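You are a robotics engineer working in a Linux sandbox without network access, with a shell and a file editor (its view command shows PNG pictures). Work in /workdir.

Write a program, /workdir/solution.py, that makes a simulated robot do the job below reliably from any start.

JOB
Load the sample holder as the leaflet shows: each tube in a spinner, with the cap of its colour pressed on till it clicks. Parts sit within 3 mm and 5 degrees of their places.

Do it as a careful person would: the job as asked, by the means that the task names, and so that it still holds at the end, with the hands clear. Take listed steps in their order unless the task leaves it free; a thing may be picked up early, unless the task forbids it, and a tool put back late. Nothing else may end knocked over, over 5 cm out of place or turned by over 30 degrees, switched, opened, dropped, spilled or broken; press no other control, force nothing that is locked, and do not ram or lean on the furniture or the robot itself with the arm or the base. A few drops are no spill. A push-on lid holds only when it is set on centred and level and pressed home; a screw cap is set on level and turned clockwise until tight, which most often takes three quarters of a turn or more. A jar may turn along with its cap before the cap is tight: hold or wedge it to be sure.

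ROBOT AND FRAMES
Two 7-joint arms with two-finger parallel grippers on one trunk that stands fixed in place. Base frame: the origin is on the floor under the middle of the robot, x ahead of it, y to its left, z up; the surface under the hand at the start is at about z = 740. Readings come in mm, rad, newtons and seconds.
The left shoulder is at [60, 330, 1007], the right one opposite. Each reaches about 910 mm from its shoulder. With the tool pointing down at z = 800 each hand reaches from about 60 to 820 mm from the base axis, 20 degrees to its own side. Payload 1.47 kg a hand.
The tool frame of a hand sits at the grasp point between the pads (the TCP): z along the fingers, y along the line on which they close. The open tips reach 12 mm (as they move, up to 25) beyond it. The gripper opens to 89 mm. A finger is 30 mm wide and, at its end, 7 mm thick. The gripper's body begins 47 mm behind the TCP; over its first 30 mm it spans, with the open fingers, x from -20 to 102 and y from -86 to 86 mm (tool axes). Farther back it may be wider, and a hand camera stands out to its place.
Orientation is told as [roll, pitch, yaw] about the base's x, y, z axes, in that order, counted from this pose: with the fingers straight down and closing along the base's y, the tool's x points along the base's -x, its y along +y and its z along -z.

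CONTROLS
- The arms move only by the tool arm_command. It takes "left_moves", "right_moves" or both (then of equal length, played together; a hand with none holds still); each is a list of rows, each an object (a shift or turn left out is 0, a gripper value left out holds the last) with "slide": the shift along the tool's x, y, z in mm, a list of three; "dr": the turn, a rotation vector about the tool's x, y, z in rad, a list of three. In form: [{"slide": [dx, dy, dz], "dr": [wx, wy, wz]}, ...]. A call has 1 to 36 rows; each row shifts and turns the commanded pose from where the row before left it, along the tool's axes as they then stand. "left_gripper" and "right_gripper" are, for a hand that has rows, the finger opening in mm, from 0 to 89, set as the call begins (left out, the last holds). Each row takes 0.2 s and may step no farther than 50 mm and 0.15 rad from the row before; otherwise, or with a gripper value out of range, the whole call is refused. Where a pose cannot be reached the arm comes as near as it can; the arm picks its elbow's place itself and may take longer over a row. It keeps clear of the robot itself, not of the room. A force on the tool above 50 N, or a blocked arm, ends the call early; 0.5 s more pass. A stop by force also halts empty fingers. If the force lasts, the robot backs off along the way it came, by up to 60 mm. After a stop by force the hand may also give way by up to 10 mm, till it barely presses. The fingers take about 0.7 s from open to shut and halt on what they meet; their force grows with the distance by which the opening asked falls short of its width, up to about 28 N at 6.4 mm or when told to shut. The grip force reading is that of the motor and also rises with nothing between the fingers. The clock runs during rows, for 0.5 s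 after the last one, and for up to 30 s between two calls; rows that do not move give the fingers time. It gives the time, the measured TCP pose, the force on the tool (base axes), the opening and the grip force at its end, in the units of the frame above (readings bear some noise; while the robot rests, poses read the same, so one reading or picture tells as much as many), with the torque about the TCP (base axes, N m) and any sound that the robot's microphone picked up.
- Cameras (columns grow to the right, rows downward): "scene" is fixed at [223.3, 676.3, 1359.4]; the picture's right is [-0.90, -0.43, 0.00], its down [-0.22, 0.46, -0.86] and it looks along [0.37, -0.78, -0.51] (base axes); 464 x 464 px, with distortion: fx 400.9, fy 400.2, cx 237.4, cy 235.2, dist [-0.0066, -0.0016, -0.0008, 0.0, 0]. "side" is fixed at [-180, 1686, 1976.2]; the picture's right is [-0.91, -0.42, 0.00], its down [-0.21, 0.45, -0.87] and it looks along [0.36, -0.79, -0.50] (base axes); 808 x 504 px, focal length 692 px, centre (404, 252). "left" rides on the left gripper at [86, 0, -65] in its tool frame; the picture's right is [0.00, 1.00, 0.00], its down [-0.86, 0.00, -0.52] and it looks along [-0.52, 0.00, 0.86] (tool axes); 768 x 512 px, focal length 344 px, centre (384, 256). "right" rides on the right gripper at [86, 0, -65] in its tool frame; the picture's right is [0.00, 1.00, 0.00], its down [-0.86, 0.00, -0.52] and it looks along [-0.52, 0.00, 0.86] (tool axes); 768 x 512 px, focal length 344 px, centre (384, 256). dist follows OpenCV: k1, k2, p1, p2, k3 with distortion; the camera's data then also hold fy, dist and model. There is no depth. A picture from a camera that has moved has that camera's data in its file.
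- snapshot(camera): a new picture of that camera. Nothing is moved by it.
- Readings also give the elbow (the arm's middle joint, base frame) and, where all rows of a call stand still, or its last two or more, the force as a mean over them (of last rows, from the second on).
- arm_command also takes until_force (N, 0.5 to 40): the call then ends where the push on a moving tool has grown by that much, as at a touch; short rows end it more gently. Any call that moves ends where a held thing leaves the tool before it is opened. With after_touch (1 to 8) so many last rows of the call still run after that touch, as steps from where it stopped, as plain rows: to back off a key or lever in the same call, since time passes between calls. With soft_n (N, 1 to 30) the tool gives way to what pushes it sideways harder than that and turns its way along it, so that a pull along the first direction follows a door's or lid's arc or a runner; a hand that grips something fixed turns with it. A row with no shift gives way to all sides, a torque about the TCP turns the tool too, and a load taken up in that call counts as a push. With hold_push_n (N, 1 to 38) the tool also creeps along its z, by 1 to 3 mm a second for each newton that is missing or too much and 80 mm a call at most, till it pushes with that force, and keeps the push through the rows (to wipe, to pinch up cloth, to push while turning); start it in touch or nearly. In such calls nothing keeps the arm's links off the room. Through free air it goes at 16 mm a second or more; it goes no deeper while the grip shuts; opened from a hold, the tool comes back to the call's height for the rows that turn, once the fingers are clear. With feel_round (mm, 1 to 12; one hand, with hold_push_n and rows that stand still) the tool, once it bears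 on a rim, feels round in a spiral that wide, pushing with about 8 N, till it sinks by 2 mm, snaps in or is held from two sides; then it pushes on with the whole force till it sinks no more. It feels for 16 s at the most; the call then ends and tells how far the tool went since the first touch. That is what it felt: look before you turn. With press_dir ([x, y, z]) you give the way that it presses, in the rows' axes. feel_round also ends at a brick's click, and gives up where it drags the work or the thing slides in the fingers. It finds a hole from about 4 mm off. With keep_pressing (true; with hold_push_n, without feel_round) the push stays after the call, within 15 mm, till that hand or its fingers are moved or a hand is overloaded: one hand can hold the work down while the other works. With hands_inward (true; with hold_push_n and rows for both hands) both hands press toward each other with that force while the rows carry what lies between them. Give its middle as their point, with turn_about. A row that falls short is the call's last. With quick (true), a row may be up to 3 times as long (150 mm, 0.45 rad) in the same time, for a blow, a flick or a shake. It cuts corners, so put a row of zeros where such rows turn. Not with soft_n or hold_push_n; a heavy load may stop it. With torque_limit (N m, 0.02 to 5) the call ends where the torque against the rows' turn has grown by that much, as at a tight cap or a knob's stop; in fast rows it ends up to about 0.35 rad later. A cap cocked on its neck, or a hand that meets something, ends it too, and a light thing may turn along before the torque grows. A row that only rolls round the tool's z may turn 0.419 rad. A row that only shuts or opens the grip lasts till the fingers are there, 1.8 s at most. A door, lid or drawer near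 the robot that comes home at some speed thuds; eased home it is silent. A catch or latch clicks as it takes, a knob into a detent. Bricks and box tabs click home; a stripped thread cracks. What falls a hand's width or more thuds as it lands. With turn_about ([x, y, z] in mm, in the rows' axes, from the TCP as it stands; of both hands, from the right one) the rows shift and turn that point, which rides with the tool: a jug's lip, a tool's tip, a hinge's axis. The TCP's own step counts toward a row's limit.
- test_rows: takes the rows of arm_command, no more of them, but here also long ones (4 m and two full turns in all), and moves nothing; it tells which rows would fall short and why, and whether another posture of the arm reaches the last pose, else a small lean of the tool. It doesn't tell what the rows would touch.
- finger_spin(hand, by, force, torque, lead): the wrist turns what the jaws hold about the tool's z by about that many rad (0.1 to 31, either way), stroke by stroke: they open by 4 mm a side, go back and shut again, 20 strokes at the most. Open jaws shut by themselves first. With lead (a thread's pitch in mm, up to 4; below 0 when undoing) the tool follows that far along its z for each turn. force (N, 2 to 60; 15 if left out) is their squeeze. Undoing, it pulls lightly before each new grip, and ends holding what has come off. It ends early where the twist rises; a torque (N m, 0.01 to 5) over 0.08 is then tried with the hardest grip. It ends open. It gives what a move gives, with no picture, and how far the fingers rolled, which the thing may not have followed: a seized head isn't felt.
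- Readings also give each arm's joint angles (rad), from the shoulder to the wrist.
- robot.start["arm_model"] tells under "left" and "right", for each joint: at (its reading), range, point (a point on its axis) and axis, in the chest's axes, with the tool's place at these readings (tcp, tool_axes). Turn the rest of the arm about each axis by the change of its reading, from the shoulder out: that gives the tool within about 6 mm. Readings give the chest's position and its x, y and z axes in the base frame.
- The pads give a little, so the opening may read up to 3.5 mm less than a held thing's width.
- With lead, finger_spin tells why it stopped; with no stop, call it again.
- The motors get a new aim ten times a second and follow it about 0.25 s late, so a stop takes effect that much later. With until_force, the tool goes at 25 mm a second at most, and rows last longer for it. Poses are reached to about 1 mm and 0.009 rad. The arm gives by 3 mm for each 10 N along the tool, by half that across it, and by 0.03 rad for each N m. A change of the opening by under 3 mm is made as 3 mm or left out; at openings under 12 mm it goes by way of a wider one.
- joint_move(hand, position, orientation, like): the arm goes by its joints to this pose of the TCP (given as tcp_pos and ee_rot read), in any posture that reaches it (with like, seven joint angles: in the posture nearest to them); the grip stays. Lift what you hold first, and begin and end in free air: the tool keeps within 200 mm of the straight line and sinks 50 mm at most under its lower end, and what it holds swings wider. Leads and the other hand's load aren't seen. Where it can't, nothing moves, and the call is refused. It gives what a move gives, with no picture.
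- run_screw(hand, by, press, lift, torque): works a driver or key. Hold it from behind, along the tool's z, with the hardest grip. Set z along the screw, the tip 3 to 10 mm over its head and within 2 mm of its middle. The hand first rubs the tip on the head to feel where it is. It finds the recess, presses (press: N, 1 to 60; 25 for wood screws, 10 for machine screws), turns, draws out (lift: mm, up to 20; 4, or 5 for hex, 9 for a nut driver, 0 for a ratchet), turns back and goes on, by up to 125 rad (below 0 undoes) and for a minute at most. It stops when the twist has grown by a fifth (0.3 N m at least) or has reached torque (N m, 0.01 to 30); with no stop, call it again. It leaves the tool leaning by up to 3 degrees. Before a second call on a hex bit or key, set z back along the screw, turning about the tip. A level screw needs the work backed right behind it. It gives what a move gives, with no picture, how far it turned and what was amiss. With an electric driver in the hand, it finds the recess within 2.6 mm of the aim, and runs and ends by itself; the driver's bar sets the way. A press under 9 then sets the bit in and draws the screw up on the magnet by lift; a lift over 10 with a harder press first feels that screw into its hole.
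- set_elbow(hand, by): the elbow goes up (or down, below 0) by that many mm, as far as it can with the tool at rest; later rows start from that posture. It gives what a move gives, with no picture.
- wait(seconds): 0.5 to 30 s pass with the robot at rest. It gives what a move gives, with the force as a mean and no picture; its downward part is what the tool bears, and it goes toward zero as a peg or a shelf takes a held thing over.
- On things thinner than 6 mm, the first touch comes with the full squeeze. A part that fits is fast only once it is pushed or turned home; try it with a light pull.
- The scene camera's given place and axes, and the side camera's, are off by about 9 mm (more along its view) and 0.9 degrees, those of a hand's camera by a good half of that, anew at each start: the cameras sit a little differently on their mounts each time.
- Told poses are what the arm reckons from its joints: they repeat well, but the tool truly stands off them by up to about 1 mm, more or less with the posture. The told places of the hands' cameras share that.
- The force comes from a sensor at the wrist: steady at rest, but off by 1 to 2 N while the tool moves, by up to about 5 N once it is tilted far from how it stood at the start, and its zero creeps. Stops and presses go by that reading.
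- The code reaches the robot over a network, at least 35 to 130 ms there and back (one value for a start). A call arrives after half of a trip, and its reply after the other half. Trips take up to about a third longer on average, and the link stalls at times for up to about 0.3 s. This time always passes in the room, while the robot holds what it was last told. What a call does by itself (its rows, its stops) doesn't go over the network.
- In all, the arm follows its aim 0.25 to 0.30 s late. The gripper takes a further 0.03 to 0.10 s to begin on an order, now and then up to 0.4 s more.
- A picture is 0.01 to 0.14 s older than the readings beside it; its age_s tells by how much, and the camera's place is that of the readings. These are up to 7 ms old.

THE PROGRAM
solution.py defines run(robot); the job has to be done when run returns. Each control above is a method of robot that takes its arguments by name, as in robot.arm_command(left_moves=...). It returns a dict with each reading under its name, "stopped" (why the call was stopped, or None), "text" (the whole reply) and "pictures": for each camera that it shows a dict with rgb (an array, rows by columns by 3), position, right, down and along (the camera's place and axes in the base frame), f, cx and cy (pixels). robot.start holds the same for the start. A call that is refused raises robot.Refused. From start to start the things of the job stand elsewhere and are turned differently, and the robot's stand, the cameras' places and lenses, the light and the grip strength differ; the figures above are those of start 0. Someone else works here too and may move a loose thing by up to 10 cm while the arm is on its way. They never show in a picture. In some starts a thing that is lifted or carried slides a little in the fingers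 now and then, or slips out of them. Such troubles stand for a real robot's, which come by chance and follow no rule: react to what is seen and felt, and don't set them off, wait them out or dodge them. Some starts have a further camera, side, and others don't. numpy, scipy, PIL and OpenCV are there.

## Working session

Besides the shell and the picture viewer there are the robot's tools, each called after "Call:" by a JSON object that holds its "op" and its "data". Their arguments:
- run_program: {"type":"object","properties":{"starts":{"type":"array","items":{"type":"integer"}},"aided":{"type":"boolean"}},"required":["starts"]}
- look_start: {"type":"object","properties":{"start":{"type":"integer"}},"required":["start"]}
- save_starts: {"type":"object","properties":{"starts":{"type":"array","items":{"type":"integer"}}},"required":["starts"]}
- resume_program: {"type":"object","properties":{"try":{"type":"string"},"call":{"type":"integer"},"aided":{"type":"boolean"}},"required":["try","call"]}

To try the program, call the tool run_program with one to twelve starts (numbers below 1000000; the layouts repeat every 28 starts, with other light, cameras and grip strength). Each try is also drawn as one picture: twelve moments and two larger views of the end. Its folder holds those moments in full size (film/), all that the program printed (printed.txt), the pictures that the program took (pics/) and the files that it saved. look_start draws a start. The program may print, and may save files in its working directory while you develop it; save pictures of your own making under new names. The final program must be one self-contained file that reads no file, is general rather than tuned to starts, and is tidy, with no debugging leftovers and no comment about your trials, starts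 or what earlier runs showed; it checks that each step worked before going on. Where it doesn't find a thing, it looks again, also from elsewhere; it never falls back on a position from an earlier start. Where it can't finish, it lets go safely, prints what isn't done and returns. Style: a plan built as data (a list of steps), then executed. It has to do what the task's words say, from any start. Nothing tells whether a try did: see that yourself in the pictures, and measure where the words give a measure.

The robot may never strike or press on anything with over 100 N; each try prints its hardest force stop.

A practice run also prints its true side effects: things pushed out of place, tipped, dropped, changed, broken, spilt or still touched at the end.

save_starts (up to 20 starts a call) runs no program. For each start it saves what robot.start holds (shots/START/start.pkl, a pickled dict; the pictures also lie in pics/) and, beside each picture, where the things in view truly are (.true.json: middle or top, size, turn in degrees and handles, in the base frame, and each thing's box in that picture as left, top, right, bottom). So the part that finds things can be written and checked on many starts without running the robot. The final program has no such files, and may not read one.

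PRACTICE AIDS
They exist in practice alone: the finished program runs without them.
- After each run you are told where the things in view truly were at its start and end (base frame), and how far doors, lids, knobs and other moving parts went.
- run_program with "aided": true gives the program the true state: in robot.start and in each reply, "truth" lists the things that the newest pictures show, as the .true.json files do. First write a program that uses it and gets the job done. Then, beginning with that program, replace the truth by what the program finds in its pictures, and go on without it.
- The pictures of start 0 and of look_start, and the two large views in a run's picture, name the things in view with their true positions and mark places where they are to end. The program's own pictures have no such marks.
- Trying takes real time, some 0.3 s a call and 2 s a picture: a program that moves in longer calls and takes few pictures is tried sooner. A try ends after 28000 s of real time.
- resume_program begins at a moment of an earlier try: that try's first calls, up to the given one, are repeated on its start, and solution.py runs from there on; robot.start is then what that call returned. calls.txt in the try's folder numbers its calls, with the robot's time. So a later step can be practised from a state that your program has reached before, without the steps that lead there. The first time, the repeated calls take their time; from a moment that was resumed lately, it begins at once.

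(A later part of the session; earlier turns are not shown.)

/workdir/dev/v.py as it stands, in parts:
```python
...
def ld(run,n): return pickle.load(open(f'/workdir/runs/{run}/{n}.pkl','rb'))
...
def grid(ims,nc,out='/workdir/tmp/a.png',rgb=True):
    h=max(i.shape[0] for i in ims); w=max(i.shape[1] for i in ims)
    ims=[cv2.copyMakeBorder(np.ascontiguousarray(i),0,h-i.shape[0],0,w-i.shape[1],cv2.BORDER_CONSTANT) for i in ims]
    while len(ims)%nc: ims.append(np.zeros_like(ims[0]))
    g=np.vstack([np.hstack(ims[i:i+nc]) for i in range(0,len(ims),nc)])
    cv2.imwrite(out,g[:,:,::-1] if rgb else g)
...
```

```bash
cd /workdir; cat src/00_head.py src/30_kin.py dev/base.py dev/e5.py
```

```text
"""Load the NMR sample holder as its leaflet shows: spinners first, then tubes, then caps.

Lengths are in mm and in the base frame unless a name or a comment says otherwise.
"""
import heapq
import itertools
from dataclasses import dataclass, replace

import cv2
import numpy as np
from scipy.ndimage import gaussian_filter1d, map_coordinates
from scipy.spatial.transform import Rotation

HANDS = ("left", "right")
COLOURS = ("red", "yellow", "green", "blue")
UP = np.array([0.0, 0.0, 1.0])
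TOOL_DOWN = np.diag([-1.0, 1.0, -1.0])


class Setback(Exception):
    """A step did not work out; the message says what was seen or felt."""


def unit(v):
    v = np.asarray(v, float)
    return v / np.maximum(np.linalg.norm(v, axis=-1, keepdims=True), 1e-9)


def turn(rotvec):
    return Rotation.from_rotvec(rotvec).as_matrix()


def turn_between(start, end):
    """Rotation vector, in base axes, that takes the orientation start to end."""
    return Rotation.from_matrix(end @ np.swapaxes(start, -1, -2)).as_rotvec()


def tool_axes(yaw, pitch):
    """Tool orientation with level jaws (degrees); a negative pitch swings the camera under the hand."""
    yaw, pitch = np.broadcast_arrays(yaw, pitch)
    angles = np.stack([np.zeros(yaw.shape), pitch, yaw], -1)
    return Rotation.from_euler("xyz", angles, degrees=True).as_matrix() @ TOOL_DOWN


class Kinematics:
    """One arm's forward and inverse kinematics, for many postures at once."""

    TWISTS = (0.0, -0.35, 0.35, -0.8, 0.8)
    LEAST_BEND = 0.72

    def __init__(self, start, hand):
        model = start["arm_model"][hand]
        chest = np.array(start["chest axes"], float).T
        origin = np.array(start["chest position"], float)
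        self.rest = np.array(model["at"], float)
        self.limits = np.array(model["range"], float)
        self.points = np.array(model["point"], float) @ chest.T + origin
        self.axes = unit(np.array(model["axis"], float) @ chest.T)
        self.tcp = chest @ np.array(model["tcp"], float) + origin
        self.tool = Rotation.from_matrix(chest @ np.array(model["tool_axes"], float).T).as_matrix()
        self.shoulder = self.points[1]

    def forward(self, postures):
        """TCP, tool axes, joint points and joint axes of each posture."""
        postures = np.atleast_2d(postures)
        rot = np.tile(np.eye(3), (len(postures), 1, 1))
        shift = np.zeros((len(postures), 3))
        points, axes = [], []
        for point, axis, change in zip(self.points, self.axes, (postures - self.rest).T):
            points.append(rot @ point + shift)
            axes.append(rot @ axis)
            rot = rot @ turn(change[:, None] * axis)
            shift = points[-1] - rot @ point
        return rot @ self.tcp + shift, rot @ self.tool, np.stack(points, 1), np.stack(axes, 1)

    def follow(self, postures, pos, rot, keep_twist=False, rounds=8):
        """The postures that the least joint motion leads to, and whether each reaches its pose."""
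        postures = np.array(np.atleast_2d(postures), float)
        for _ in range(rounds):
            tcp, tool, points, axes = self.forward(postures)
            error = np.hstack([(pos - tcp) / 300, turn_between(tool, rot)])
            rates = np.concatenate([np.cross(axes, tcp[:, None] - points) / 300, axes], 2)
            if keep_twist:
                rates[:, 2] = 0
            normal = np.swapaxes(rates, 1, 2) @ rates + 3e-4 * np.eye(6)
            step = (rates @ np.linalg.solve(normal, error[..., None]))[..., 0]
            postures += step / np.maximum(1, np.abs(step).max(1, keepdims=True) / 0.4)
        return postures, np.linalg.norm(error, axis=1) < 3e-3

    def solve(self, pos, rot):
        """Postures [pose, twist, joint] for the poses, and which of them are usable."""
        pos, rot = np.atleast_2d(pos), np.reshape(rot, (-1, 3, 3))
        count = len(self.TWISTS)
        pos, rot = np.repeat(pos, count, 0), np.repeat(rot, count, 0)
        seeds = np.tile([0.0, 0.4, 0.0, 1.7, 0.0, 0.9, 0.0], (len(pos), 1))
        seeds[:, 2] = np.tile(self.TWISTS, len(pos) // count)
        reach = pos - 220 * rot[:, :, 2] - self.shoulder
        seeds[:, 0] = np.arctan2(reach[:, 1], reach[:, 0]) * self.axes[0, 2] - 0.6 * seeds[:, 2]
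        _, tool, _, axes = self.forward(seeds)
        offset = Rotation.from_matrix(rot @ np.swapaxes(tool, 1, 2)).as_quat()
        seeds[:, 6] = 2 * np.arctan2((offset[:, :3] * axes[:, 6]).sum(1), offset[:, 3])
        postures, reached = self.follow(seeds, pos, rot, keep_twist=True, rounds=18)
        postures[:, 6] = (postures[:, 6] + np.pi) % (2 * np.pi) - np.pi
        return postures.reshape(-1, count, 7), (reached & self.usable(postures)).reshape(-1, count)

    def usable(self, postures, spare=0.1):
        """Within the joint ranges, neither stretched out nor with the wrist folded over."""
        inside = (postures > self.limits[:, 0] + spare) & (postures < self.limits[:, 1] - spare)
        return (inside.all(-1) & (postures[..., 3] > self.LEAST_BEND) & (postures[..., 3] < 2.85)
                & (postures[..., 5] > 0.15) & (np.abs(postures[..., 4]) < 1.9))

    @staticmethod
    def strain(postures):
        """How awkward a posture is; zero for an easy one."""
        q = np.moveaxis(postures, -1, 0)
        return (0.6 * np.abs(q[2]) + 4 * np.maximum(0, 1.1 - q[3]) + 4 * np.maximum(0, 0.55 - q[5])
                + 0.3 * np.abs(q[4]) + 4 * np.maximum(0, np.abs(q[6]) - 2.7))


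import numpy as np, time, pickle
from scipy.spatial.transform import Rotation as Rot
R0=np.diag([-1.,1.,-1.])
np.set_printoptions(precision=2,suppress=True,linewidth=200)
def ori(yaw=0,pitch=0,roll=0):
    "yaw about base z after pitch/roll, degrees"
    return Rot.from_euler('xyz',[roll,pitch,yaw],degrees=True).as_matrix()@R0
class Bot:
    def __init__(s,robot):
        s.r=robot; s.last=robot.start; s.n=0
    def pose(s,h):
        return np.array(s.last[h+'_tcp_pos'],float), Rot.from_euler('xyz',s.last[h+'_ee_rot']).as_matrix()@R0
    def rows(s,p,R,p1,R1,step=45,astep=0.14):
        rv=Rot.from_matrix(R.T@R1).as_rotvec()
        n=max(1,int(np.ceil(max(np.linalg.norm(p1-p)/step,np.linalg.norm(rv)/astep))))
        out=[];Rk=R
        for k in range(n):
            out.append({'slide':[float(v) for v in Rk.T@((p1-p)/n)],'dr':[float(v) for v in rv/n]})
            Rk=Rk@Rot.from_rotvec(rv/n).as_matrix()
        return out
    def cmd(s,h,rows,grip=None,**kw):
        for i in range(0,len(rows),36):
            a={h+'_moves':rows[i:i+36]}
            if grip is not None:a[h+'_gripper']=grip
            s.last=s.r.arm_command(**a,**kw)
        return s.last
    def go(s,h,p1,R1=None,grip=None,step=45,**kw):
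        p,R=s.pose(h); p1=np.array(p1,float)
        if R1 is None:R1=R
        r=s.cmd(h,s.rows(p,R,p1,R1,step),grip,**kw)
        p,R=s.pose(h)
        print(h,'go',p1,'err',p-p1,np.degrees(Rot.from_matrix(R@R1.T).as_rotvec()),'F',r[h+'_ft_force'],'gap',r[h+'_finger_gap'],r[h+'_grip_force'],'stop',r['stopped'],'t',r['time_s'],'pics',list(r.get('pictures',{})))
        return r
    def grip(s,h,g,n=4):
        r=s.cmd(h,[{}]*n,g)
        print(h,'grip',g,r[h+'_finger_gap'],r[h+'_grip_force'],r[h+'_ft_force'])
        return r
    def snap(s,c,name=None):
        r=s.r.snapshot(camera=c)
        pic=r['pictures'][c]
        if name:
            pickle.dump({'pic':pic,'read':{k:v for k,v in s.last.items() if k!='pictures'},'truth':r.get('truth')},open(name+'.pkl','wb'))
        return pic
def jm(b,h,p,R):
    k=Kinematics(b.r.start,h); q,ok=k.solve(p,R); q=q[0];ok=ok[0]
    if not ok.any(): print('NO IK',h,p); return
    q=q[np.argmin(k.strain(q)+100*~ok)]
    e=Rot.from_matrix(R@R0.T).as_euler('xyz')
    b.last=b.r.joint_move(hand=h,position=[float(v) for v in p],orientation=[float(v) for v in e],like=[float(v) for v in q])
    print('jm',h,np.round(p,1),np.array(b.last[h+'_tcp_pos'])-p,q,np.array(b.last[h+'_joint angles'])-q,b.last['stopped'])
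def look(cam,target,up=(0,0,1)):
    cam=np.array(cam,float); a=np.array(target,float)-cam; a/=np.linalg.norm(a)
    d=np.array(up,float); d=d-a*(a@d); d/=np.linalg.norm(d)
    r=np.cross(d,a)
    C=np.array([[0,1,0],[-.8554,0,-.518],[-.518,0,.8554]]).T
    C[:,1]=np.cross(C[:,2],C[:,0])
    R=np.c_[r,d,a]@C.T
    return cam-R@np.array([86,0,-65.]),R
def line(b,h,p1,R1=None,step=30):
    k=Kinematics(b.r.start,h); p,R=b.pose(h); q=np.array(b.last[h+'_joint angles']); d=k.forward(q)[0][0]-p
    if R1 is None:R1=R
    for t in np.linspace(0,1,6)[1:]: q,ok=k.follow(q,d+p+t*(p1-p),turn(t*turn_between(R,R1))@R)
    b.cmd(h,b.rows(p,R,p1,R1,step)); print('  line',np.round(p1-p),'err',b.pose(h)[0]-p1,'dq',np.array(b.last[h+'_joint angles'])-q[0],b.last['stopped'] or '')
def fine(b,h,p1):
    E=[]
    for i in range(4):
        p,R=b.pose(h); e=p1-p; E.append(np.round(e,1).tolist())
        if np.abs(e[:2]).max()<.3 and abs(e[2])<.6: break
        b.cmd(h,[{'slide':list(R.T@e*.7)}])
    print('  fine',E)
def down(b,h,d,step,f,**kw):
    p,R=b.pose(h); n=int(np.ceil(d/step))
    r=b.cmd(h,b.rows(p,R,p-[0,0,d],R,step+1e-6),until_force=f,**kw)
    print('  down',d,f,np.array(r[h+'_tcp_pos'])-p,r[h+'_ft_force'],(r['stopped'] or '')[:70],{k:v for k,v in r.items() if k not in b.r.start and 'joints' not in k and 'stopped' not in k and 'mean' not in k})
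    return r
def press(b,h,n,**kw):
    p,R=b.pose(h)
    r=b.cmd(h,[{}]*n,press_dir=list(R.T@-UP),**kw)
    print('  press',kw,np.array(r[h+'_tcp_pos'])-p,r[h+'_ft_force'],(r['stopped'] or ''),{k:v for k,v in r.items() if k not in b.r.start and 'joints' not in k and 'stopped' not in k and 'mean' not in k})
    return r
def run(robot):
    b=Bot(robot); Z=UP
    b.go('left',[400,300,1080],ori())
    h='right'; R=ori(0,-10); off=R@np.array([0,0,10.])
    s=np.array([512,-102,783.])
    jm(b,h,s-off+80*Z,R); b.grip(h,45); line(b,h,s-off); fine(b,h,s-off); b.grip(h,15,5)
    line(b,h,s-off+110*Z)
    t=np.array([644.5,-38,815+43.])
    line(b,h,t-off+25*Z,R); line(b,h,t-off+4*Z); fine(b,h,t-off+3*Z)
    down(b,h,32,4,4); press(b,h,15,hold_push_n=8,feel_round=3)
    b.grip(h,40); line(b,h,t-off+60*Z,R)
    jm(b,h,np.array([450,-150,1000]),ori())
    h='left'; R=ori(0,-25); off=R@np.array([0,0,10.]); s=np.array([632.3,261,915.])
    jm(b,h,s-off+60*Z,R); b.grip(h,30); line(b,h,s-off); fine(b,h,s-off); b.grip(h,0,5)
    line(b,h,s-off+130*Z); t=np.array([644.5,-38,844+163.])
    line(b,h,t-off+30*Z,R); line(b,h,t-off+5*Z);fine(b,h,t-off+4*Z)
    down(b,h,110,5,6)
    b.grip(h,30); line(b,h,b.pose(h)[0]+60*Z)
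    p,R=look([540,165,960],[644,-38,915]); jm(b,h,p,R)
    h='right'; R=ori(0,-10); off=R@np.array([2,0,20.]); s=np.array([457,-243,750.5])
    jm(b,h,s-off+80*Z,R); b.grip(h,35); line(b,h,s-off); fine(b,h,s-off); b.grip(h,0,5); b.snap(h,'k0')
    line(b,h,s-off+40*Z); line(b,h,s-off+230*Z+[80,100,0])
    t=np.array([644.5,-38,930+10.5])
    line(b,h,t-off+20*Z,R); line(b,h,t-off+4*Z); fine(b,h,t-off+3*Z); b.snap(h,'k1'); b.snap('left','k1l')
    for f in (3,6,10,15,20):
        r=down(b,h,14,1,f); print('   z',b.pose(h)[0]-t+off)
        if 'click' in r['text']: break
    b.snap('left','k2l')
    b.grip(h,30); line(b,h,b.pose(h)[0]+60*Z); b.snap('left','k3l')
```

```bash
cd /workdir; cat dev/v.py dev/m.py dev/f.py dev/ba2.py tmp/truth.py
```

```text
import cv2,numpy as np,pickle
def ld(run,n): return pickle.load(open(f'/workdir/runs/{run}/{n}.pkl','rb'))
def gam(i,g): return (255*(i/255.)**g).astype(np.uint8)
def grid(ims,nc,out='/workdir/tmp/a.png',rgb=True):
    h=max(i.shape[0] for i in ims); w=max(i.shape[1] for i in ims)
    ims=[cv2.copyMakeBorder(np.ascontiguousarray(i),0,h-i.shape[0],0,w-i.shape[1],cv2.BORDER_CONSTANT) for i in ims]
    while len(ims)%nc: ims.append(np.zeros_like(ims[0]))
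    g=np.vstack([np.hstack(ims[i:i+nc]) for i in range(0,len(ims),nc)])
    cv2.imwrite(out,g[:,:,::-1] if rgb else g)
def proj(pic,P):
    d=np.asarray(P,float)-pic['position']
    z=d@pic['along']
    return np.stack([pic['cx']+pic['f']*(d@pic['right'])/z,pic['cy']+pic['f']*(d@pic['down'])/z],-1)
def ray(pic,uv):
    uv=np.asarray(uv,float)
    return (uv[...,:1]-pic['cx'])/pic['f']*pic['right']+(uv[...,1:]-pic['cy'])/pic['f']*pic['down']+pic['along']
def ortho(pic,o,ex,ey,w,h,s):
    u,v=np.meshgrid(np.arange(int(w*s))/s,np.arange(int(h*s))/s)
    P=np.array(o,float)+u[...,None]*np.array(ex,float)+v[...,None]*np.array(ey,float)
    m=proj(pic,P).astype(np.float32)
    return cv2.remap(pic['rgb'],m[...,0],m[...,1],cv2.INTER_CUBIC)
from ba import *
x=np.load('/workdir/tmp/cal1.npy')
def cam(run,n,h):
    p=ld(run,n)['pic']; q=corr(p,x[:6] if h=='right' else x[6:12]); q['cx']-=.5; q['cy']-=.5; return q
def side(q,c,w,z0,z1,s,step=5,g=.7):
    c=np.array([c[0],c[1],0.]); a=c-q['position']; a[2]=0; a/=np.linalg.norm(a); e=np.array([a[1],-a[0],0])
    o=gam(ortho(q,c-e*w/2+[0,0,z1],e,[0,0,-1],w,z1-z0,s),g).copy()
    for z in range(z0,z1,step):
        y=int((z1-z)*s); cv2.line(o,(0,y),(12,y),(255,0,0)); 
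        if z%(2*step)==0: cv2.putText(o,str(z-740),(13,y+4),0,.4,(255,0,0))
    for u in range(-w//2,w//2,step):
        X=int((u+w/2)*s); cv2.line(o,(X,0),(X,12 if u else 30),(255,0,0))
    return o
if __name__=='__main__':
    q=cam('004_start0','a5','right'); q4=cam('004_start0','a4','right'); q6=cam('004_start0','a6','left'); q1=cam('004_start0','a1','right')
    ims=[side(q,[576,-90],40,730,810,9),side(q4,[512,-102],40,730,810,9),side(cam('006_start0','capy','right'),[457,-243],30,730,780,12),side(cam('006_start0','capg','right'),[740,-175],30,730,780,12),side(q1,[784,229],60,730,950,3.4),side(q6,[632,261],60,730,950,3.4)]
    grid(ims,3)
    # holder and board outlines
    def top(q,z,x0,y0,w,h,s=3):
        o=gam(ortho(q,[x0+h,y0+w,z],[0,-1,0],[-1,0,0],w,h,s),.6).copy()
        for X in range(x0,x0+h,10):
            y=int((x0+h-X)*s);cv2.line(o,(0,y),(12,y),(255,0,0));cv2.putText(o,str(X),(13,y+4),0,.35,(255,0,0))
        for Y in range(y0,y0+w,10):
            X=int((y0+w-Y)*s);cv2.line(o,(X,0),(X,12),(255,0,0))
            if Y%20==0:cv2.putText(o,str(Y),(X-10,22),0,.35,(255,0,0))
        return o
    qa=cam('006_start0','c14','left'); qb=cam('006_start0','c0','right'); q3=cam('004_start0','a3','right')
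    grid([top(qa,752,590,-100,280,120),top(qb,752,590,-100,280,120),top(qb,812,590,-100,280,120),top(q3,752,490,-290,280,240),top(q3,774,490,-290,280,240),top(q6,792,590,180,140,240)],2,'/workdir/tmp/b.png')
from m import *
def tip(g): return 12+np.sqrt(55**2-(35.465-(88.8-g)/2)**2)-42.04
ims=[]
for h,n in (('right','fright89'),('right','fright30'),('left','fleft60'),('left','fleft15')):
    d=ld('006_start0',n); q=cam('006_start0',n,h); r=d['read']
    p=np.array(r[h+'_tcp_pos']); R=Rot.from_euler('xyz',r[h+'_ee_rot']).as_matrix()@np.diag([-1,1,-1.]); g=r[h+'_finger_gap']; t=tip(g)
    c=proj(q,p+R@[0,g/2,t-15]).astype(int); S=4
    x0,y0=c[0]-70,min(c[1]-80,512-170)
    o=cv2.resize(gam(q['rgb'][y0:y0+170,x0:x0+170],.5),None,fx=S,fy=S,interpolation=cv2.INTER_CUBIC)
    for (hx,y0_,y1,z0,z1,col) in ((15,0,7,t-40,t,(255,0,0)),):
        V=np.array([[a*hx,g/2+b,cc] for a in(-1,1) for b in(y0_,y1) for cc in(z0,z1)])
        U=(proj(q,p+V@R.T)-[x0,y0]+.5)*S-.5
        for i in range(8):
            for j in range(i):
                if bin(i^j).count('1')==1: cv2.line(o,tuple(np.round(U[i]).astype(int)),tuple(np.round(U[j]).astype(int)),col,1)
    ims.append(o[::-1,::-1])
grid(ims,2)
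from ba import *
from scipy.ndimage import map_coordinates, gaussian_filter
names={'right':['c0','c2','c3','c4','c8','fright89'],'left':['c9','c11','c12','c13','c14','c15','c17','fleft89']}
views=[(h,ld('006_start0',n)['pic']) for h in names for n in names[h]]
x0=np.load('/workdir/tmp/cal0.npy')
def cam(x,h,p):
    q=corr(p,x[:6] if h=='right' else x[6:12]); q['f']=p['f']*(1+x[12]); q['cx']=p['cx']+x[22]; q['cy']=p['cy']+x[22]; return q
def hit(q,uv,z):
    r=ray(q,uv); return q['position']+r*((z-q['position'][2])/r[:,2])[:,None]
# x: 12 cam, f, hx, hy, yaw, z, pitch, R, label x, label z, label half, c offset
x=np.r_[x0[:12],0,648,30,0,817,52,14,-31,752,8,0]
def cen(x,k,dx=0):
    c,s=np.cos(x[15]),np.sin(x[15]); t=(k-1.5)*x[17]
    return np.stack([x[13]+c*dx-s*t,x[14]+s*dx+c*t],-1)
def edges(q,g,P,N,w):
    t=np.linspace(-w,w,41)
    uv=proj(q,P[:,None]+t[None,:,None]*N[:,None])
    v=map_coordinates(g,[uv[...,1],uv[...,0]],order=3,prefilter=False)
    d=v[:,:-2]-v[:,2:]
    i=np.clip(d.argmax(1),1,37); n=np.arange(len(P))
    a,b,c=d[n,i-1],d[n,i],d[n,i+1]
    tt=t[i+1]+np.clip(.5*(a-c)/(a-2*b+c-1e-9),-1,1)*(t[1]-t[0])
    ok=(v[n,np.clip(i-8,0,40)]-v[n,np.clip(i+10,0,40)]>30)
    return proj(q,P+tt[:,None]*N)[ok],ok
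for it,w in enumerate((5,3,2,2)):
    obs=[]
    for h,p in views:
        q=cam(x,h,p); g=cv2.cvtColor(p['rgb'],cv2.COLOR_RGB2GRAY).astype(float)
        a=np.tile(np.linspace(0,2*np.pi,40,endpoint=False),4); k=np.repeat(np.arange(4),40)
        N=np.c_[np.cos(a),np.sin(a),0*a]; P=np.c_[cen(x,k),0*a+x[16]]+x[18]*N
        uv,ok=edges(q,g,P,N,w)
        obs.append((uv,k[ok]))
    def res(x):
        out=[]
        for (h,p),(uv,k) in zip(views,obs):
            q=cam(x,h,p); H=hit(q,uv,x[16])
            out.append(np.linalg.norm(H[:,:2]-cen(x,k),axis=1)-x[18])
        return np.concatenate(out+[[x[12]*3000,(x[22]+.5)*100]])
    x=least_squares(res,x,loss='soft_l1',f_scale=.4,x_scale='jac').x
    print(x[:3],np.degrees(x[3:6]),x[6:9],np.degrees(x[9:12]),x[12:],np.median(abs(res(x))))
for (h,p),(uv,k) in zip(views,obs):
    q=cam(x,h,p)
    f=lambda y: np.linalg.norm(hit(q,uv,x[16]+y[2])[:,:2]-cen(x,k)-y[:2],axis=1)-x[18]
    r=least_squares(f,[0,0,0],loss='soft_l1',f_scale=.2); print(h,len(uv),r.x,np.median(abs(r.fun)))
np.save('/workdir/tmp/cal1.npy',x)
import json,glob,sys
def truth(s):
    T={}
    for f in sorted(glob.glob(f'shots/{s}/pics/*.true.json')):
        for t in json.load(open(f))['things']:
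            T[(t['name'],tuple(t['centre']))]=t
    return T
if __name__=='__main__':
    for s in sys.argv[1:]:
        print('start',s)
        for k,t in sorted(truth(s).items()):
            print('  ',t['name'],t['centre'],t['size'],t['yaw'],t['tilt'],t['foot_top_z'], {a:b for a,b in t.items() if a not in('name','centre','size','yaw','tilt','foot_top_z','box')})
```

View /workdir/start0/pics/000_scene.png

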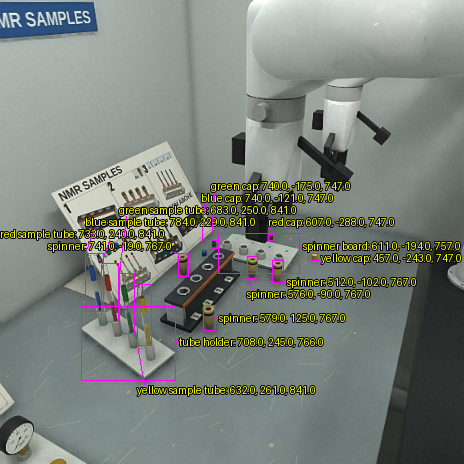

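```bash
cd /workdir; python3 tmp/truth.py 0 14; ls runs/009_start0 runs/009_start0/*; cat runs/009_start0/calls.txt | head -20; cd dev; python3 -c "
from v import *
grid([ld('009_start0',n)['pic']['rgb'][::-1,::-1] for n in ('k1','k1l','k2l','k3l')],2)"
```

```text
start 0
   blue cap [740.0, -121.0, 747.0] [15.0, 15.0, 15.0] -135.0 0 [740.0, 755.0] {}
   blue sample tube [784.0, 229.0, 841.0] [10.0, 10.0, 178.0] -102.0 0 [752.0, 930.0] {}
   green cap [740.0, -175.0, 747.0] [15.0, 15.0, 15.0] -164.0 180 [740.0, 755.0] {}
   green sample tube [683.0, 250.0, 841.0] [10.0, 10.0, 178.0] -102.0 0 [752.0, 930.0] {}
   red cap [607.0, -288.0, 747.0] [15.0, 15.0, 15.0] 38.0 0 [740.0, 755.0] {}
   red sample tube [733.0, 240.0, 841.0] [10.0, 10.0, 178.0] -102.0 0 [752.0, 930.0] {}
   spinner [512.0, -102.0, 767.0] [25.0, 25.0, 55.0] 97.0 0 [740.0, 795.0] {}
   spinner [576.0, -90.0, 767.0] [25.0, 25.0, 55.0] -39.0 0 [740.0, 795.0] {}
   spinner [579.0, 125.0, 767.0] [25.0, 25.0, 55.0] 139.0 0 [740.0, 795.0] {}
   spinner [741.0, -19.0, 767.0] [25.0, 25.0, 55.0] -36.0 0 [740.0, 795.0] {}
   spinner board [611.0, -194.0, 757.0] [120.0, 210.0, 34.0] -89.0 0 [740.0, 774.0] {}
   tube holder [708.0, 245.0, 766.0] [80.0, 210.0, 52.0] -102.0 0 [740.0, 792.0] {}
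   yellow cap [457.0, -243.0, 747.0] [15.0, 15.0, 15.0] 101.0 0 [740.0, 755.0] {}
   yellow sample tube [632.0, 261.0, 841.0] [10.0, 10.0, 178.0] -102.0 0 [752.0, 930.0] {}
start 14
   blue cap [460.0, -285.0, 747.0] [15.0, 15.0, 15.0] 131.0 0 [740.0, 755.0] {}
   blue sample tube [697.0, 148.0, 841.0] [10.0, 10.0, 178.0] -78.0 0 [752.0, 930.0] {}
   green cap [588.0, -208.0, 747.0] [15.0, 15.0, 15.0] 12.0 0 [740.0, 755.0] {}
   green sample tube [596.0, 126.0, 841.0] [10.0, 10.0, 178.0] -78.0 0 [752.0, 930.0] {}
   red cap [457.0, -131.0, 747.0] [15.0, 15.0, 15.0] 32.0 0 [740.0, 755.0] {}
   red sample tube [647.0, 138.0, 841.0] [10.0, 10.0, 178.0] -78.0 0 [752.0, 930.0] {}
   spinner [454.0, -173.0, 753.0] [25.0, 25.0, 55.0] -77.0 90 [738.0, 767.0] {}
   spinner [549.0, -50.0, 752.0] [25.0, 25.0, 55.0] 88.0 90 [737.0, 767.0] {}
   spinner [558.0, -152.0, 752.0] [25.0, 25.0, 55.0] 98.0 90 [734.0, 770.0] {}
   spinner [724.0, -169.0, 767.0] [25.0, 25.0, 55.0] -25.0 0 [740.0, 795.0] {}
   thumb nut [540.0, 410.0, 767.0] [26.0, 26.0, 31.0] -90.0 0 [752.0, 783.0] {}
   thumb nut [540.0, 470.0, 767.0] [26.0, 26.0, 31.0] -90.0 0 [752.0, 783.0] {}
   thumb nut [605.0, 410.0, 767.0] [26.0, 26.0, 31.0] -90.0 0 [752.0, 783.0] {}
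   thumb nut [605.0, 470.0, 767.0] [26.0, 26.0, 31.0] -90.0 0 [752.0, 783.0] {}
   yellow cap [534.0, -93.0, 747.0] [15.0, 15.0, 15.0] 172.0 0 [740.0, 755.0] {}
   yellow sample tube [545.0, 116.0, 841.0] [10.0, 10.0, 178.0] -78.0 0 [752.0, 930.0] {}
runs/009_start0/calls.txt
runs/009_start0/film.png
runs/009_start0/k0.pkl
runs/009_start0/k1.pkl
runs/009_start0/k1l.pkl
runs/009_start0/k2l.pkl
runs/009_start0/k3l.pkl
runs/009_start0/printed.txt
runs/009_start0/solution.py

runs/009_start0:
calls.txt
film
film.png
k0.pkl
k1.pkl
k1l.pkl
k2l.pkl
k3l.pkl
pics
printed.txt
solution.py

runs/009_start0/film:
00_0s.png
01_6s.png
02_17s.png
03_35s.png
04_42s.png
05_54s.png
06_60s.png
07_74s.png
08_79s.png
09_86s.png
10_100s.png
11_101s.png

runs/009_start0/pics:
000_left.json
000_left.png
000_right.json
000_right.png
000_scene.json
000_scene.png
000_side.json
000_side.png
047_right.json
047_right.png
057_right.json
057_right.png
058_left.json
058_left.png
066_left.json
066_left.png
070_left.json
070_left.png
1 1.2 s arm_command
2 2.8 s joint_move
3 4.5 s arm_command
4 5.7 s arm_command
5 7.5 s arm_command
6 8.9 s arm_command
7 10.8 s arm_command
8 11.7 s arm_command
9 12.5 s arm_command
10 13.3 s arm_command
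11 14.1 s arm_command
12 14.9 s arm_command
13 16.6 s arm_command
14 34.8 s arm_command
15 36.8 s arm_command
16 38.1 s arm_command
17 39.7 s joint_move
18 41.5 s joint_move
19 43.3 s arm_command
20 44.5 s arm_command
```

View /workdir/tmp/a.png

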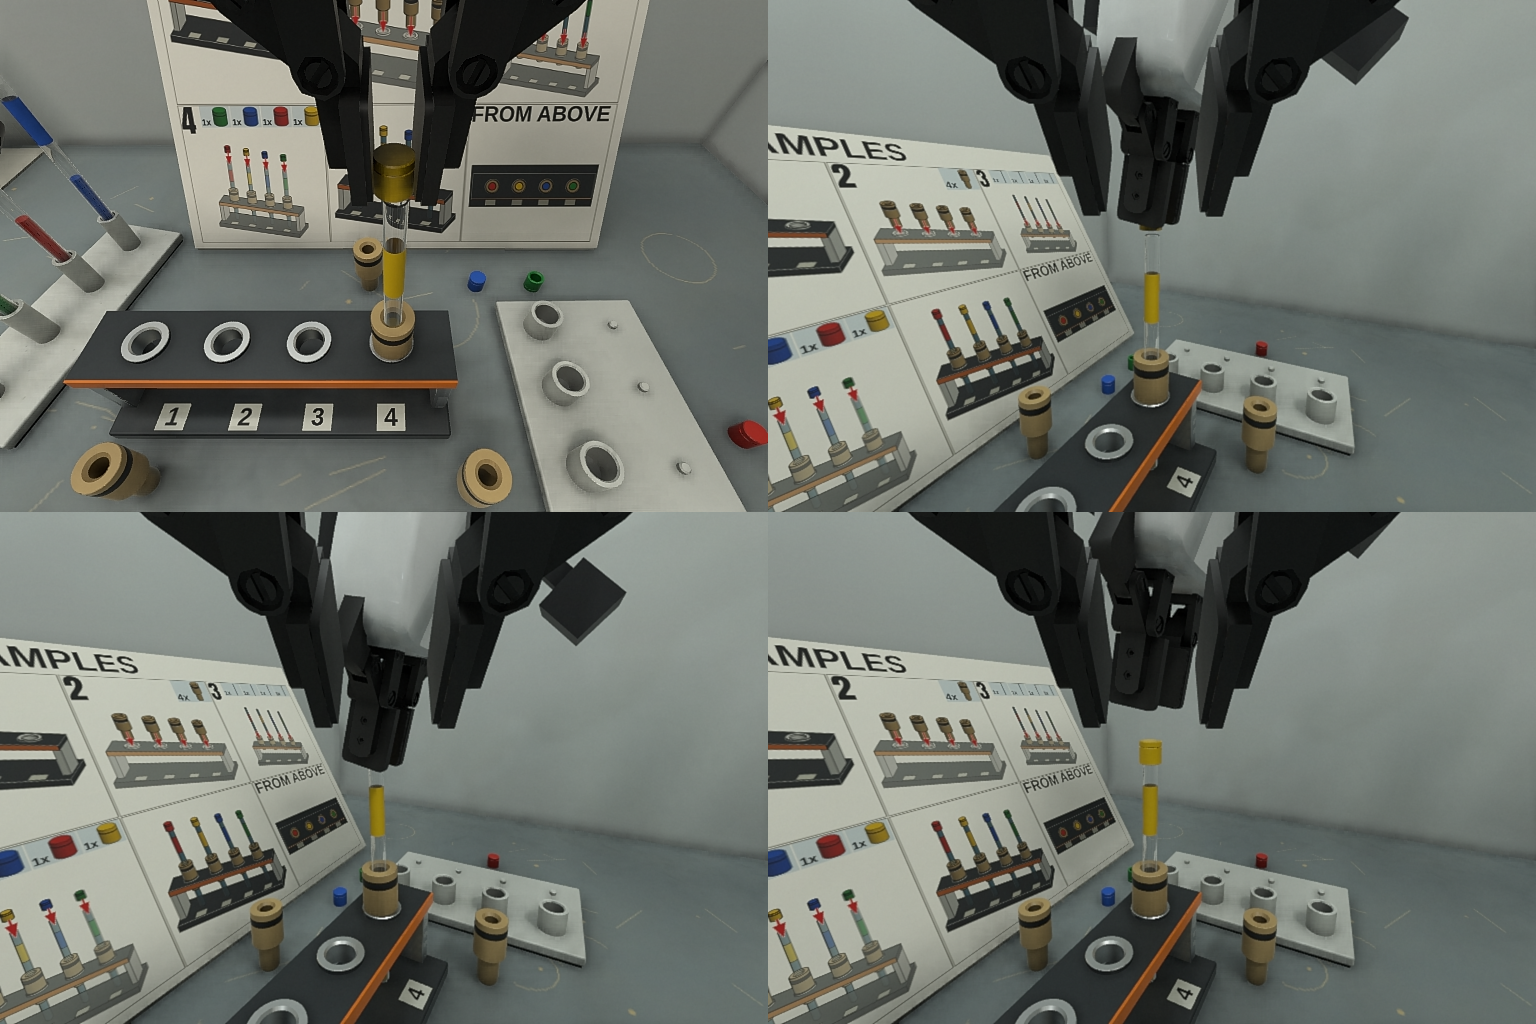

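```bash
cd /workdir; cat runs/009_start0/printed.txt | cut -c1-330 | head -60; python3 - <<'E'
import pickle,numpy as np
np.set_printoptions(precision=2,suppress=True,linewidth=200)
s=pickle.load(open('shots/0/start.pkl','rb'))
print([k for k in s])
for h in ('left','right'):
    m=s['arm_model'][h]
    for k in m: print(h,k,np.array(m[k]).tolist())
for i in range(28):
    s=pickle.load(open(f'shots/{i}/start.pkl','rb'))
    print(i,s['left_tcp_pos'],s['right_tcp_pos'],s['right_elbow'],np.array(s['right_joint angles']),list(s['pictures']))
E
```

```text
left go [ 400.  300. 1080.] err [-0.4  0.1 -0.2] [-0.23 -0.11 -0.11] F [0.0, 0.0, -0.1] gap 88.8 0.1 stop None t 1.2 pics []
jm right [ 510.3 -102.   872.8] [0.44 0.5  0.05] [ 0.49  0.14  0.    2.21 -0.14  0.64 -2.55] [-0.01  0.    0.01 -0.01  0.    0.   -0.  ] None
right grip 45 44.9 0.0 [0.0, -0.3, 0.1]
  line [ -0.  -0. -80.] err [ 0.24 -0.3   0.35] dq [-0.01  0.    0.01 -0.   -0.01  0.    0.01] 
  fine [[-0.2, 0.3, -0.4]]
right grip 15 24.8 24.8 [0.4, -0.1, 0.8]
  line [ -1.   0. 109.] err [-1.06 -1.   -0.35] dq [-0.02 -0.01  0.02  0.01 -0.   -0.01  0.  ] 
  line [134.  65. -10.] err [0.64 0.1  0.45] dq [ 0.01  0.   -0.02 -0.    0.01  0.   -0.01] 
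  line [ -1.  -0. -21.] err [-0.86 -0.4  -0.45] dq [-0.   -0.    0.01  0.   -0.    0.    0.  ] 
  fine [[0.9, 0.4, -0.6], [-0.5, -0.6, -0.5], [-0.5, -0.6, -0.7], [0.6, 0.0, 0.3]]
  down 32 4 [  1.   -0.1 -14.5] [0.7, 0.3, -0.4] stopped in row 6 (right hand): the force on the tool changed by as muc {}
  press {'hold_push_n': 8, 'feel_round': 3} [  0.5   0.3 -12.9] [-1.4, -2.5, 9.6]  {'the right tool went since the first touch': [0.5, 0.2, -0.1]}
right grip 40 39.6 0.1 [0.0, -0.1, 0.1]
  line [-1. -0. 85.] err [-1.66  0.7  -7.05] dq [-0.01  0.01  0.02  0.01 -0.   -0.01  0.  ] 
jm right [ 450 -150 1000] [ 0.  -0.7  0.2] [ 0.43 -0.15  0.    2.11 -0.    1.18 -2.71] [ 0.01 -0.   -0.01  0.   -0.   -0.   -0.  ] None
jm left [628.1 261.  984.1] [-0.17  0.3  -0.46] [ 0.13  0.06  0.    2.08 -0.1   0.57 -2.93] [ 0.11  0.   -0.12 -0.01  0.02  0.01 -0.01] None
left grip 30 29.7 0.1 [0.9, -0.4, 0.3]
  line [ -0.   0. -60.] err [ 0.53 -0.3   0.14] dq [-0.01  0.    0.01 -0.    0.   -0.   -0.  ] 
  fine [[-0.5, 0.3, -0.1], [1.1, -0.4, -0.4], [-0.3, 0.3, 1.1], [-0.5, 0.2, -0.4]]
left grip 0 9.6 27.7 [1.0, -0.4, 0.4]
  line [ -0.   0. 130.] err [-1.17  0.5  -0.26] dq [-0.01 -0.    0.01  0.    0.    0.   -0.  ] 
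  line [  13. -300.   -8.] err [1.43 1.1  1.04] dq [-0.01 -0.01  0.01  0.01 -0.01 -0.01  0.01] 
  line [ -1.  -1. -26.] err [-0.17 -0.1  -1.16] dq [-0.  0.  0.  0. -0.  0. -0.] 
  fine [[0.2, 0.1, 0.2]]
  down 110 6 [  0.8  -0.5 -95.4] [1.0, -0.2, 1.1] stopped in row 22 (left hand): the force on the tool changed by as muc {}
left grip 30 29.7 0.1 [1.1, -0.4, 0.4]
  line [ 0.  0. 60.] err [-0.4  0.4 -0.5] dq [-0.01 -0.    0.01  0.01 -0.01 -0.    0.  ] 
jm left [588.3  70.7 979.8] [ 0.68 -0.08  0.14] [0.34 0.1  0.   2.11 1.16 0.58 1.49] [ 0.08  0.   -0.09 -0.    0.01  0.01 -0.01] None
jm right [ 455.5 -243.   850.5] [ 0.3  -0.6  -0.64] [ 1.01 -0.17 -0.8   2.59 -0.32  0.51 -2.67] [-0.02  0.01  0.02 -0.    0.01  0.   -0.01] None
right grip 35 34.3 0.0 [-0.1, -0.2, 0.0]
  line [ -0.  -0. -80.] err [0.   0.   0.06] dq [-0.03 -0.01  0.03  0.   -0.01 -0.   -0.  ] 
  fine [[-0.0, 0.0, -0.1]]
right grip 0 14.9 27.8 [0.1, -0.2, 0.1]
  line [ 0.  0. 40.] err [ 0.1   0.4  -0.44] dq [-0.01  0.    0.01  0.    0.   -0.   -0.  ] 
  line [ 80. 100. 190.] err [ 0.1  -0.1   0.76] dq [-0.07 -0.    0.07 -0.    0.    0.   -0.  ] 
  line [107. 105. -21.] err [ 0.9  -0.2   0.46] dq [-0.03 -0.01  0.05 -0.   -0.03 -0.    0.02] 
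  line [ -1.   0. -16.] err [-0.4  -0.6   0.06] dq [-0.   -0.    0.    0.   -0.01 -0.    0.  ] 
  fine [[0.4, 0.6, -1.1], [1.0, -0.3, 0.4], [-0.4, 0.4, 0.5], [-0.4, 0.2, -0.5]]
  down 14 3 [  0.5  -0.5 -13.3] [-0.2, -0.1, 2.5]  {}
   z [ 0.4   0.3  -9.74]
  down 14 6 [0.1 0.3 0.1] [0.0, 0.0, 1.2] stopped in row 8 (right hand): the force on the tool changed by as muc {}
   z [ 0.5   0.6  -9.64]
  down 14 10 [ 0.1 -0.3 -0.1] [-0.1, 0.0, 1.6] stopped in row 11 (right hand): the force on the tool changed by as mu {}
   z [ 0.6   0.3  -9.74]
  down 14 15 [ 0.8  0.6 -1.5] [0.0, 0.0, 15.1]  {'heard': 'snap'}
   z [  1.4    0.9  -11.24]
  down 14 20 [ 2.3  1.2 -4.2] [-0.2, -0.5, 25.6]  {}
   z [  3.7    2.1  -15.44]
right grip 30 29.7 0.0 [0.0, 0.0, 0.0]
  line [ 0.  0. 60.] err [ -3.7  -1.5 -23. ] dq [-0.01  0.01  0.02  0.03 -0.   -0.02 -0.  ] 
['stopped', 'text', 'time_s', 'left_tcp_pos', 'left_ee_rot', 'left_ft_force', 'left_ft_torque', 'left_finger_gap', 'left_grip_force', 'left_joint angles', 'left_elbow', 'right_tcp_pos', 'right_ee_rot', 'right_ft_force', 'right_ft_torque', 'right_finger_gap', 'right_grip_force', 'right_joint angles', 'right_elbow', 'chest position', 'chest axes', 'pictures', 'arm_model']
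left at [0.78156, -0.3379, -0.34627, 2.03069, -0.11397, 1.42908, -2.67297]
left range [[-3.05433, 3.05433], [-2.02458, 2.05949], [-3.05433, 3.05433], [-0.05236, 3.15905], [-3.05433, 3.05433], [-1.65806, 3.10669], [-3.05433, 3.05433]]
left point [[60.0, 330.0, 0.0], [60.0, 330.0, 0.0], [-8.9, 398.4, 276.4], [36.7, 378.2, 292.8], [352.7, 227.8, 321.3], [352.7, 227.8, 321.3], [420.7, 193.4, 224.5]]
left axis [[0.0, 0.0, -1.0], [0.7044, 0.7098, 0.0], [0.2353, -0.2335, -0.9435], [0.4353, 0.8932, -0.1125], [-0.8831, 0.4479, 0.1393], [0.4524, 0.8918, 0.0001], [-0.0019, 0.0008, 1.0]]
left slides [False, False, False, False, False, False, False]
left tcp [420.9, 193.3, 74.7]
left tool_axes [[-1.0, 0.0008, -0.0019], [0.0008, 1.0, -0.0008], [0.0019, -0.0008, -1.0]]
right at [0.59935, -0.31067, -0.1974, 2.15182, -0.06231, 1.29329, -2.71311]
right range [[-3.05433, 3.05433], [-2.02458, 2.05949], [-3.05433, 3.05433], [-0.05236, 3.15905], [-3.05433, 3.05433], [-1.65806, 3.10669], [-3.05433, 3.05433]]
right point [[60.0, -330.0, 0.0], [60.0, -330.0, 0.0], [-13.9, -380.5, 279.0], [32.3, -361.4, 294.7], [353.3, -220.2, 276.0], [353.3, -220.2, 276.0], [422.6, -188.5, 179.1]]
right axis [[0.0, 0.0, 1.0], [-0.5641, 0.8257, 0.0], [-0.2524, -0.1724, 0.9521], [-0.399, 0.915, 0.0599], [0.8754, 0.3995, -0.272], [-0.4152, 0.9097, 0.0001], [0.0018, 0.0009, -1.0]]
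right slides [False, False, False, False, False, False, False]
right tcp [422.9, -188.4, 29.3]
right tool_axes [[-1.0, 0.0004, -0.0018], [0.0003, 1.0, 0.0009], [0.0018, 0.0009, -1.0]]
0 [420.9, 193.6, 1081.7] [423.1, -188.2, 1036.5] [32.0, -360.9, 1302.0] [ 0.6  -0.31 -0.2   2.15 -0.06  1.29 -2.71] ['scene', 'right', 'left', 'side']
1 [452.2, 98.5, 1010.0] [397.3, -237.0, 1088.4] [12.0, -413.1, 1289.3] [ 0.82 -0.48 -0.42  2.1  -0.19  1.49 -2.68] ['scene', 'right', 'left', 'side']
2 [442.4, 136.3, 1010.5] [430.5, -169.0, 1034.4] [50.1, -361.0, 1303.2] [ 0.75 -0.27 -0.3   2.11 -0.08  1.29 -2.66] ['scene', 'right', 'left', 'side']
3 [446.0, 673.2, 986.7] [414.4, -205.9, 1045.4] [12.0, -349.2, 1300.0] [ 0.36 -0.35 -0.02  2.17 -0.01  1.32 -2.8 ] ['scene', 'right', 'left', 'side']
4 [339.9, 616.3, 1084.3] [445.2, -126.0, 1060.0] [74.0, -336.9, 1304.0] [ 0.79 -0.15 -0.28  1.93 -0.04  1.36 -2.62] ['scene', 'right', 'left', 'side']
5 [495.0, 228.5, 1024.9] [419.9, -193.6, 1032.9] [25.0, -354.2, 1302.1] [ 0.47 -0.32 -0.1   2.17 -0.03  1.29 -2.75] ['scene', 'right', 'left', 'side']
6 [416.9, 200.6, 1076.3] [433.9, -163.2, 1033.2] [58.1, -363.9, 1303.1] [ 0.86 -0.26 -0.39  2.1  -0.1   1.29 -2.63] ['scene', 'right', 'left', 'side']
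7 [420.0, 194.6, 1081.0] [439.1, -144.5, 1060.4] [70.0, -358.1, 1303.0] [ 0.98 -0.22 -0.47  1.98 -0.1   1.36 -2.6 ] ['scene', 'right', 'left', 'side']
8 [472.3, 639.8, 1035.8] [413.8, -207.1, 1094.2] [13.0, -349.1, 1300.0] [ 0.36 -0.35 -0.02  2.02 -0.01  1.46 -2.8 ] ['scene', 'right', 'left', 'side']
9 [448.3, 669.8, 1059.8] [421.9, -188.8, 1018.4] [81.9, -446.9, 1280.1] [ 1.42 -0.51 -0.87  2.18 -0.39  1.32 -2.43] ['scene', 'right', 'left', 'side']
10 [411.4, 211.2, 1026.1] [375.8, -110.0, 1105.9] [38.1, -365.1, 1302.1] [ 0.81 -0.31 -0.16  1.96 -0.05  1.49 -2.48] ['scene', 'right', 'left', 'side']
11 [343.2, 187.3, 1103.6] [445.5, -124.9, 1013.1] [76.9, -335.0, 1304.1] [ 0.81 -0.14 -0.3   2.06 -0.04  1.22 -2.62] ['scene', 'right', 'left', 'side']
12 [353.4, 169.0, 1109.1] [411.1, -212.9, 1071.7] [35.1, -412.0, 1291.8] [ 0.97 -0.44 -0.52  2.1  -0.21  1.43 -2.61] ['scene', 'right', 'left', 'side']
13 [428.5, 174.9, 1028.4] [427.7, -177.9, 1035.9] [86.0, -434.0, 1285.2] [ 1.43 -0.46 -0.86  2.11 -0.35  1.35 -2.44] ['scene', 'right', 'left', 'side']
14 [377.5, 574.0, 1091.5] [383.7, -258.7, 1111.5] [12.0, -448.1, 1276.1] [ 0.98 -0.59 -0.52  2.07 -0.28  1.59 -2.62] ['scene', 'right', 'left', 'side']
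15 [429.0, 300.1, 1047.3] [445.5, -125.8, 1052.4] [74.1, -336.0, 1303.9] [ 0.79 -0.15 -0.28  1.95 -0.04  1.33 -2.62] ['scene', 'right', 'left', 'side']
16 [473.8, 244.7, 1016.3] [429.6, -172.2, 1055.0] [47.0, -361.0, 1302.9] [ 0.72 -0.27 -0.28  2.06 -0.08  1.35 -2.67] ['scene', 'right', 'left', 'side']
17 [434.9, 158.5, 1066.7] [351.6, -172.8, 1113.6] [30.1, -440.0, 1282.1] [ 1.11 -0.55 -0.43  2.07 -0.22  1.58 -2.41] ['scene', 'right', 'left', 'side']
18 [383.0, 81.4, 1080.8] [397.4, -237.3, 1062.0] [7.1, -407.0, 1288.8] [ 0.76 -0.48 -0.38  2.19 -0.18  1.41 -2.7 ] ['scene', 'right', 'left', 'side']
19 [450.9, 104.1, 1042.8] [425.7, -182.0, 1067.1] [36.9, -359.0, 1302.0] [ 0.62 -0.29 -0.2   2.05 -0.06  1.38 -2.7 ] ['scene', 'right', 'left', 'side']
20 [393.0, 551.8, 1116.2] [413.8, -207.3, 1068.6] [74.1, -461.8, 1273.1] [ 1.39 -0.57 -0.79  2.09 -0.4   1.49 -2.43] ['scene', 'right', 'left', 'side']
21 [362.7, 147.0, 1101.9] [403.4, -227.0, 1088.6] [66.1, -477.1, 1265.9] [ 1.36 -0.63 -0.76  2.06 -0.42  1.57 -2.43] ['scene', 'right', 'left', 'side']
22 [419.0, 196.4, 1014.2] [409.5, -215.4, 1042.4] [32.0, -415.0, 1290.9] [ 0.95 -0.45 -0.52  2.19 -0.22  1.35 -2.62] ['scene', 'right', 'left', 'side']
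23 [377.6, 573.5, 1088.8] [412.2, -211.5, 1076.8] [72.0, -463.9, 1273.1] [ 1.38 -0.58 -0.79  2.07 -0.4   1.51 -2.43] ['scene', 'right', 'left', 'side']
24 [434.1, 160.6, 1070.9] [423.1, -186.4, 1067.1] [84.0, -443.1, 1280.9] [ 1.44 -0.5  -0.83  2.05 -0.36  1.46 -2.43] ['scene', 'right', 'left', 'side']
25 [457.0, 659.7, 1032.3] [413.5, -207.4, 1094.9] [13.1, -349.0, 1300.1] [ 0.36 -0.35 -0.02  2.02 -0.01  1.47 -2.8 ] ['scene', 'right', 'left', 'side']
26 [435.7, 156.7, 1008.2] [415.4, -204.5, 1030.3] [18.0, -358.0, 1299.9] [ 0.47 -0.35 -0.11  2.2  -0.04  1.28 -2.77] ['scene', 'right', 'left', 'side']
27 [412.8, 210.6, 1089.1] [362.7, -147.5, 1100.1] [-1.9, -361.9, 1296.0] [ 0.5  -0.41  0.03  2.06  0.01  1.49 -2.61] ['scene', 'right', 'left', 'side']
```

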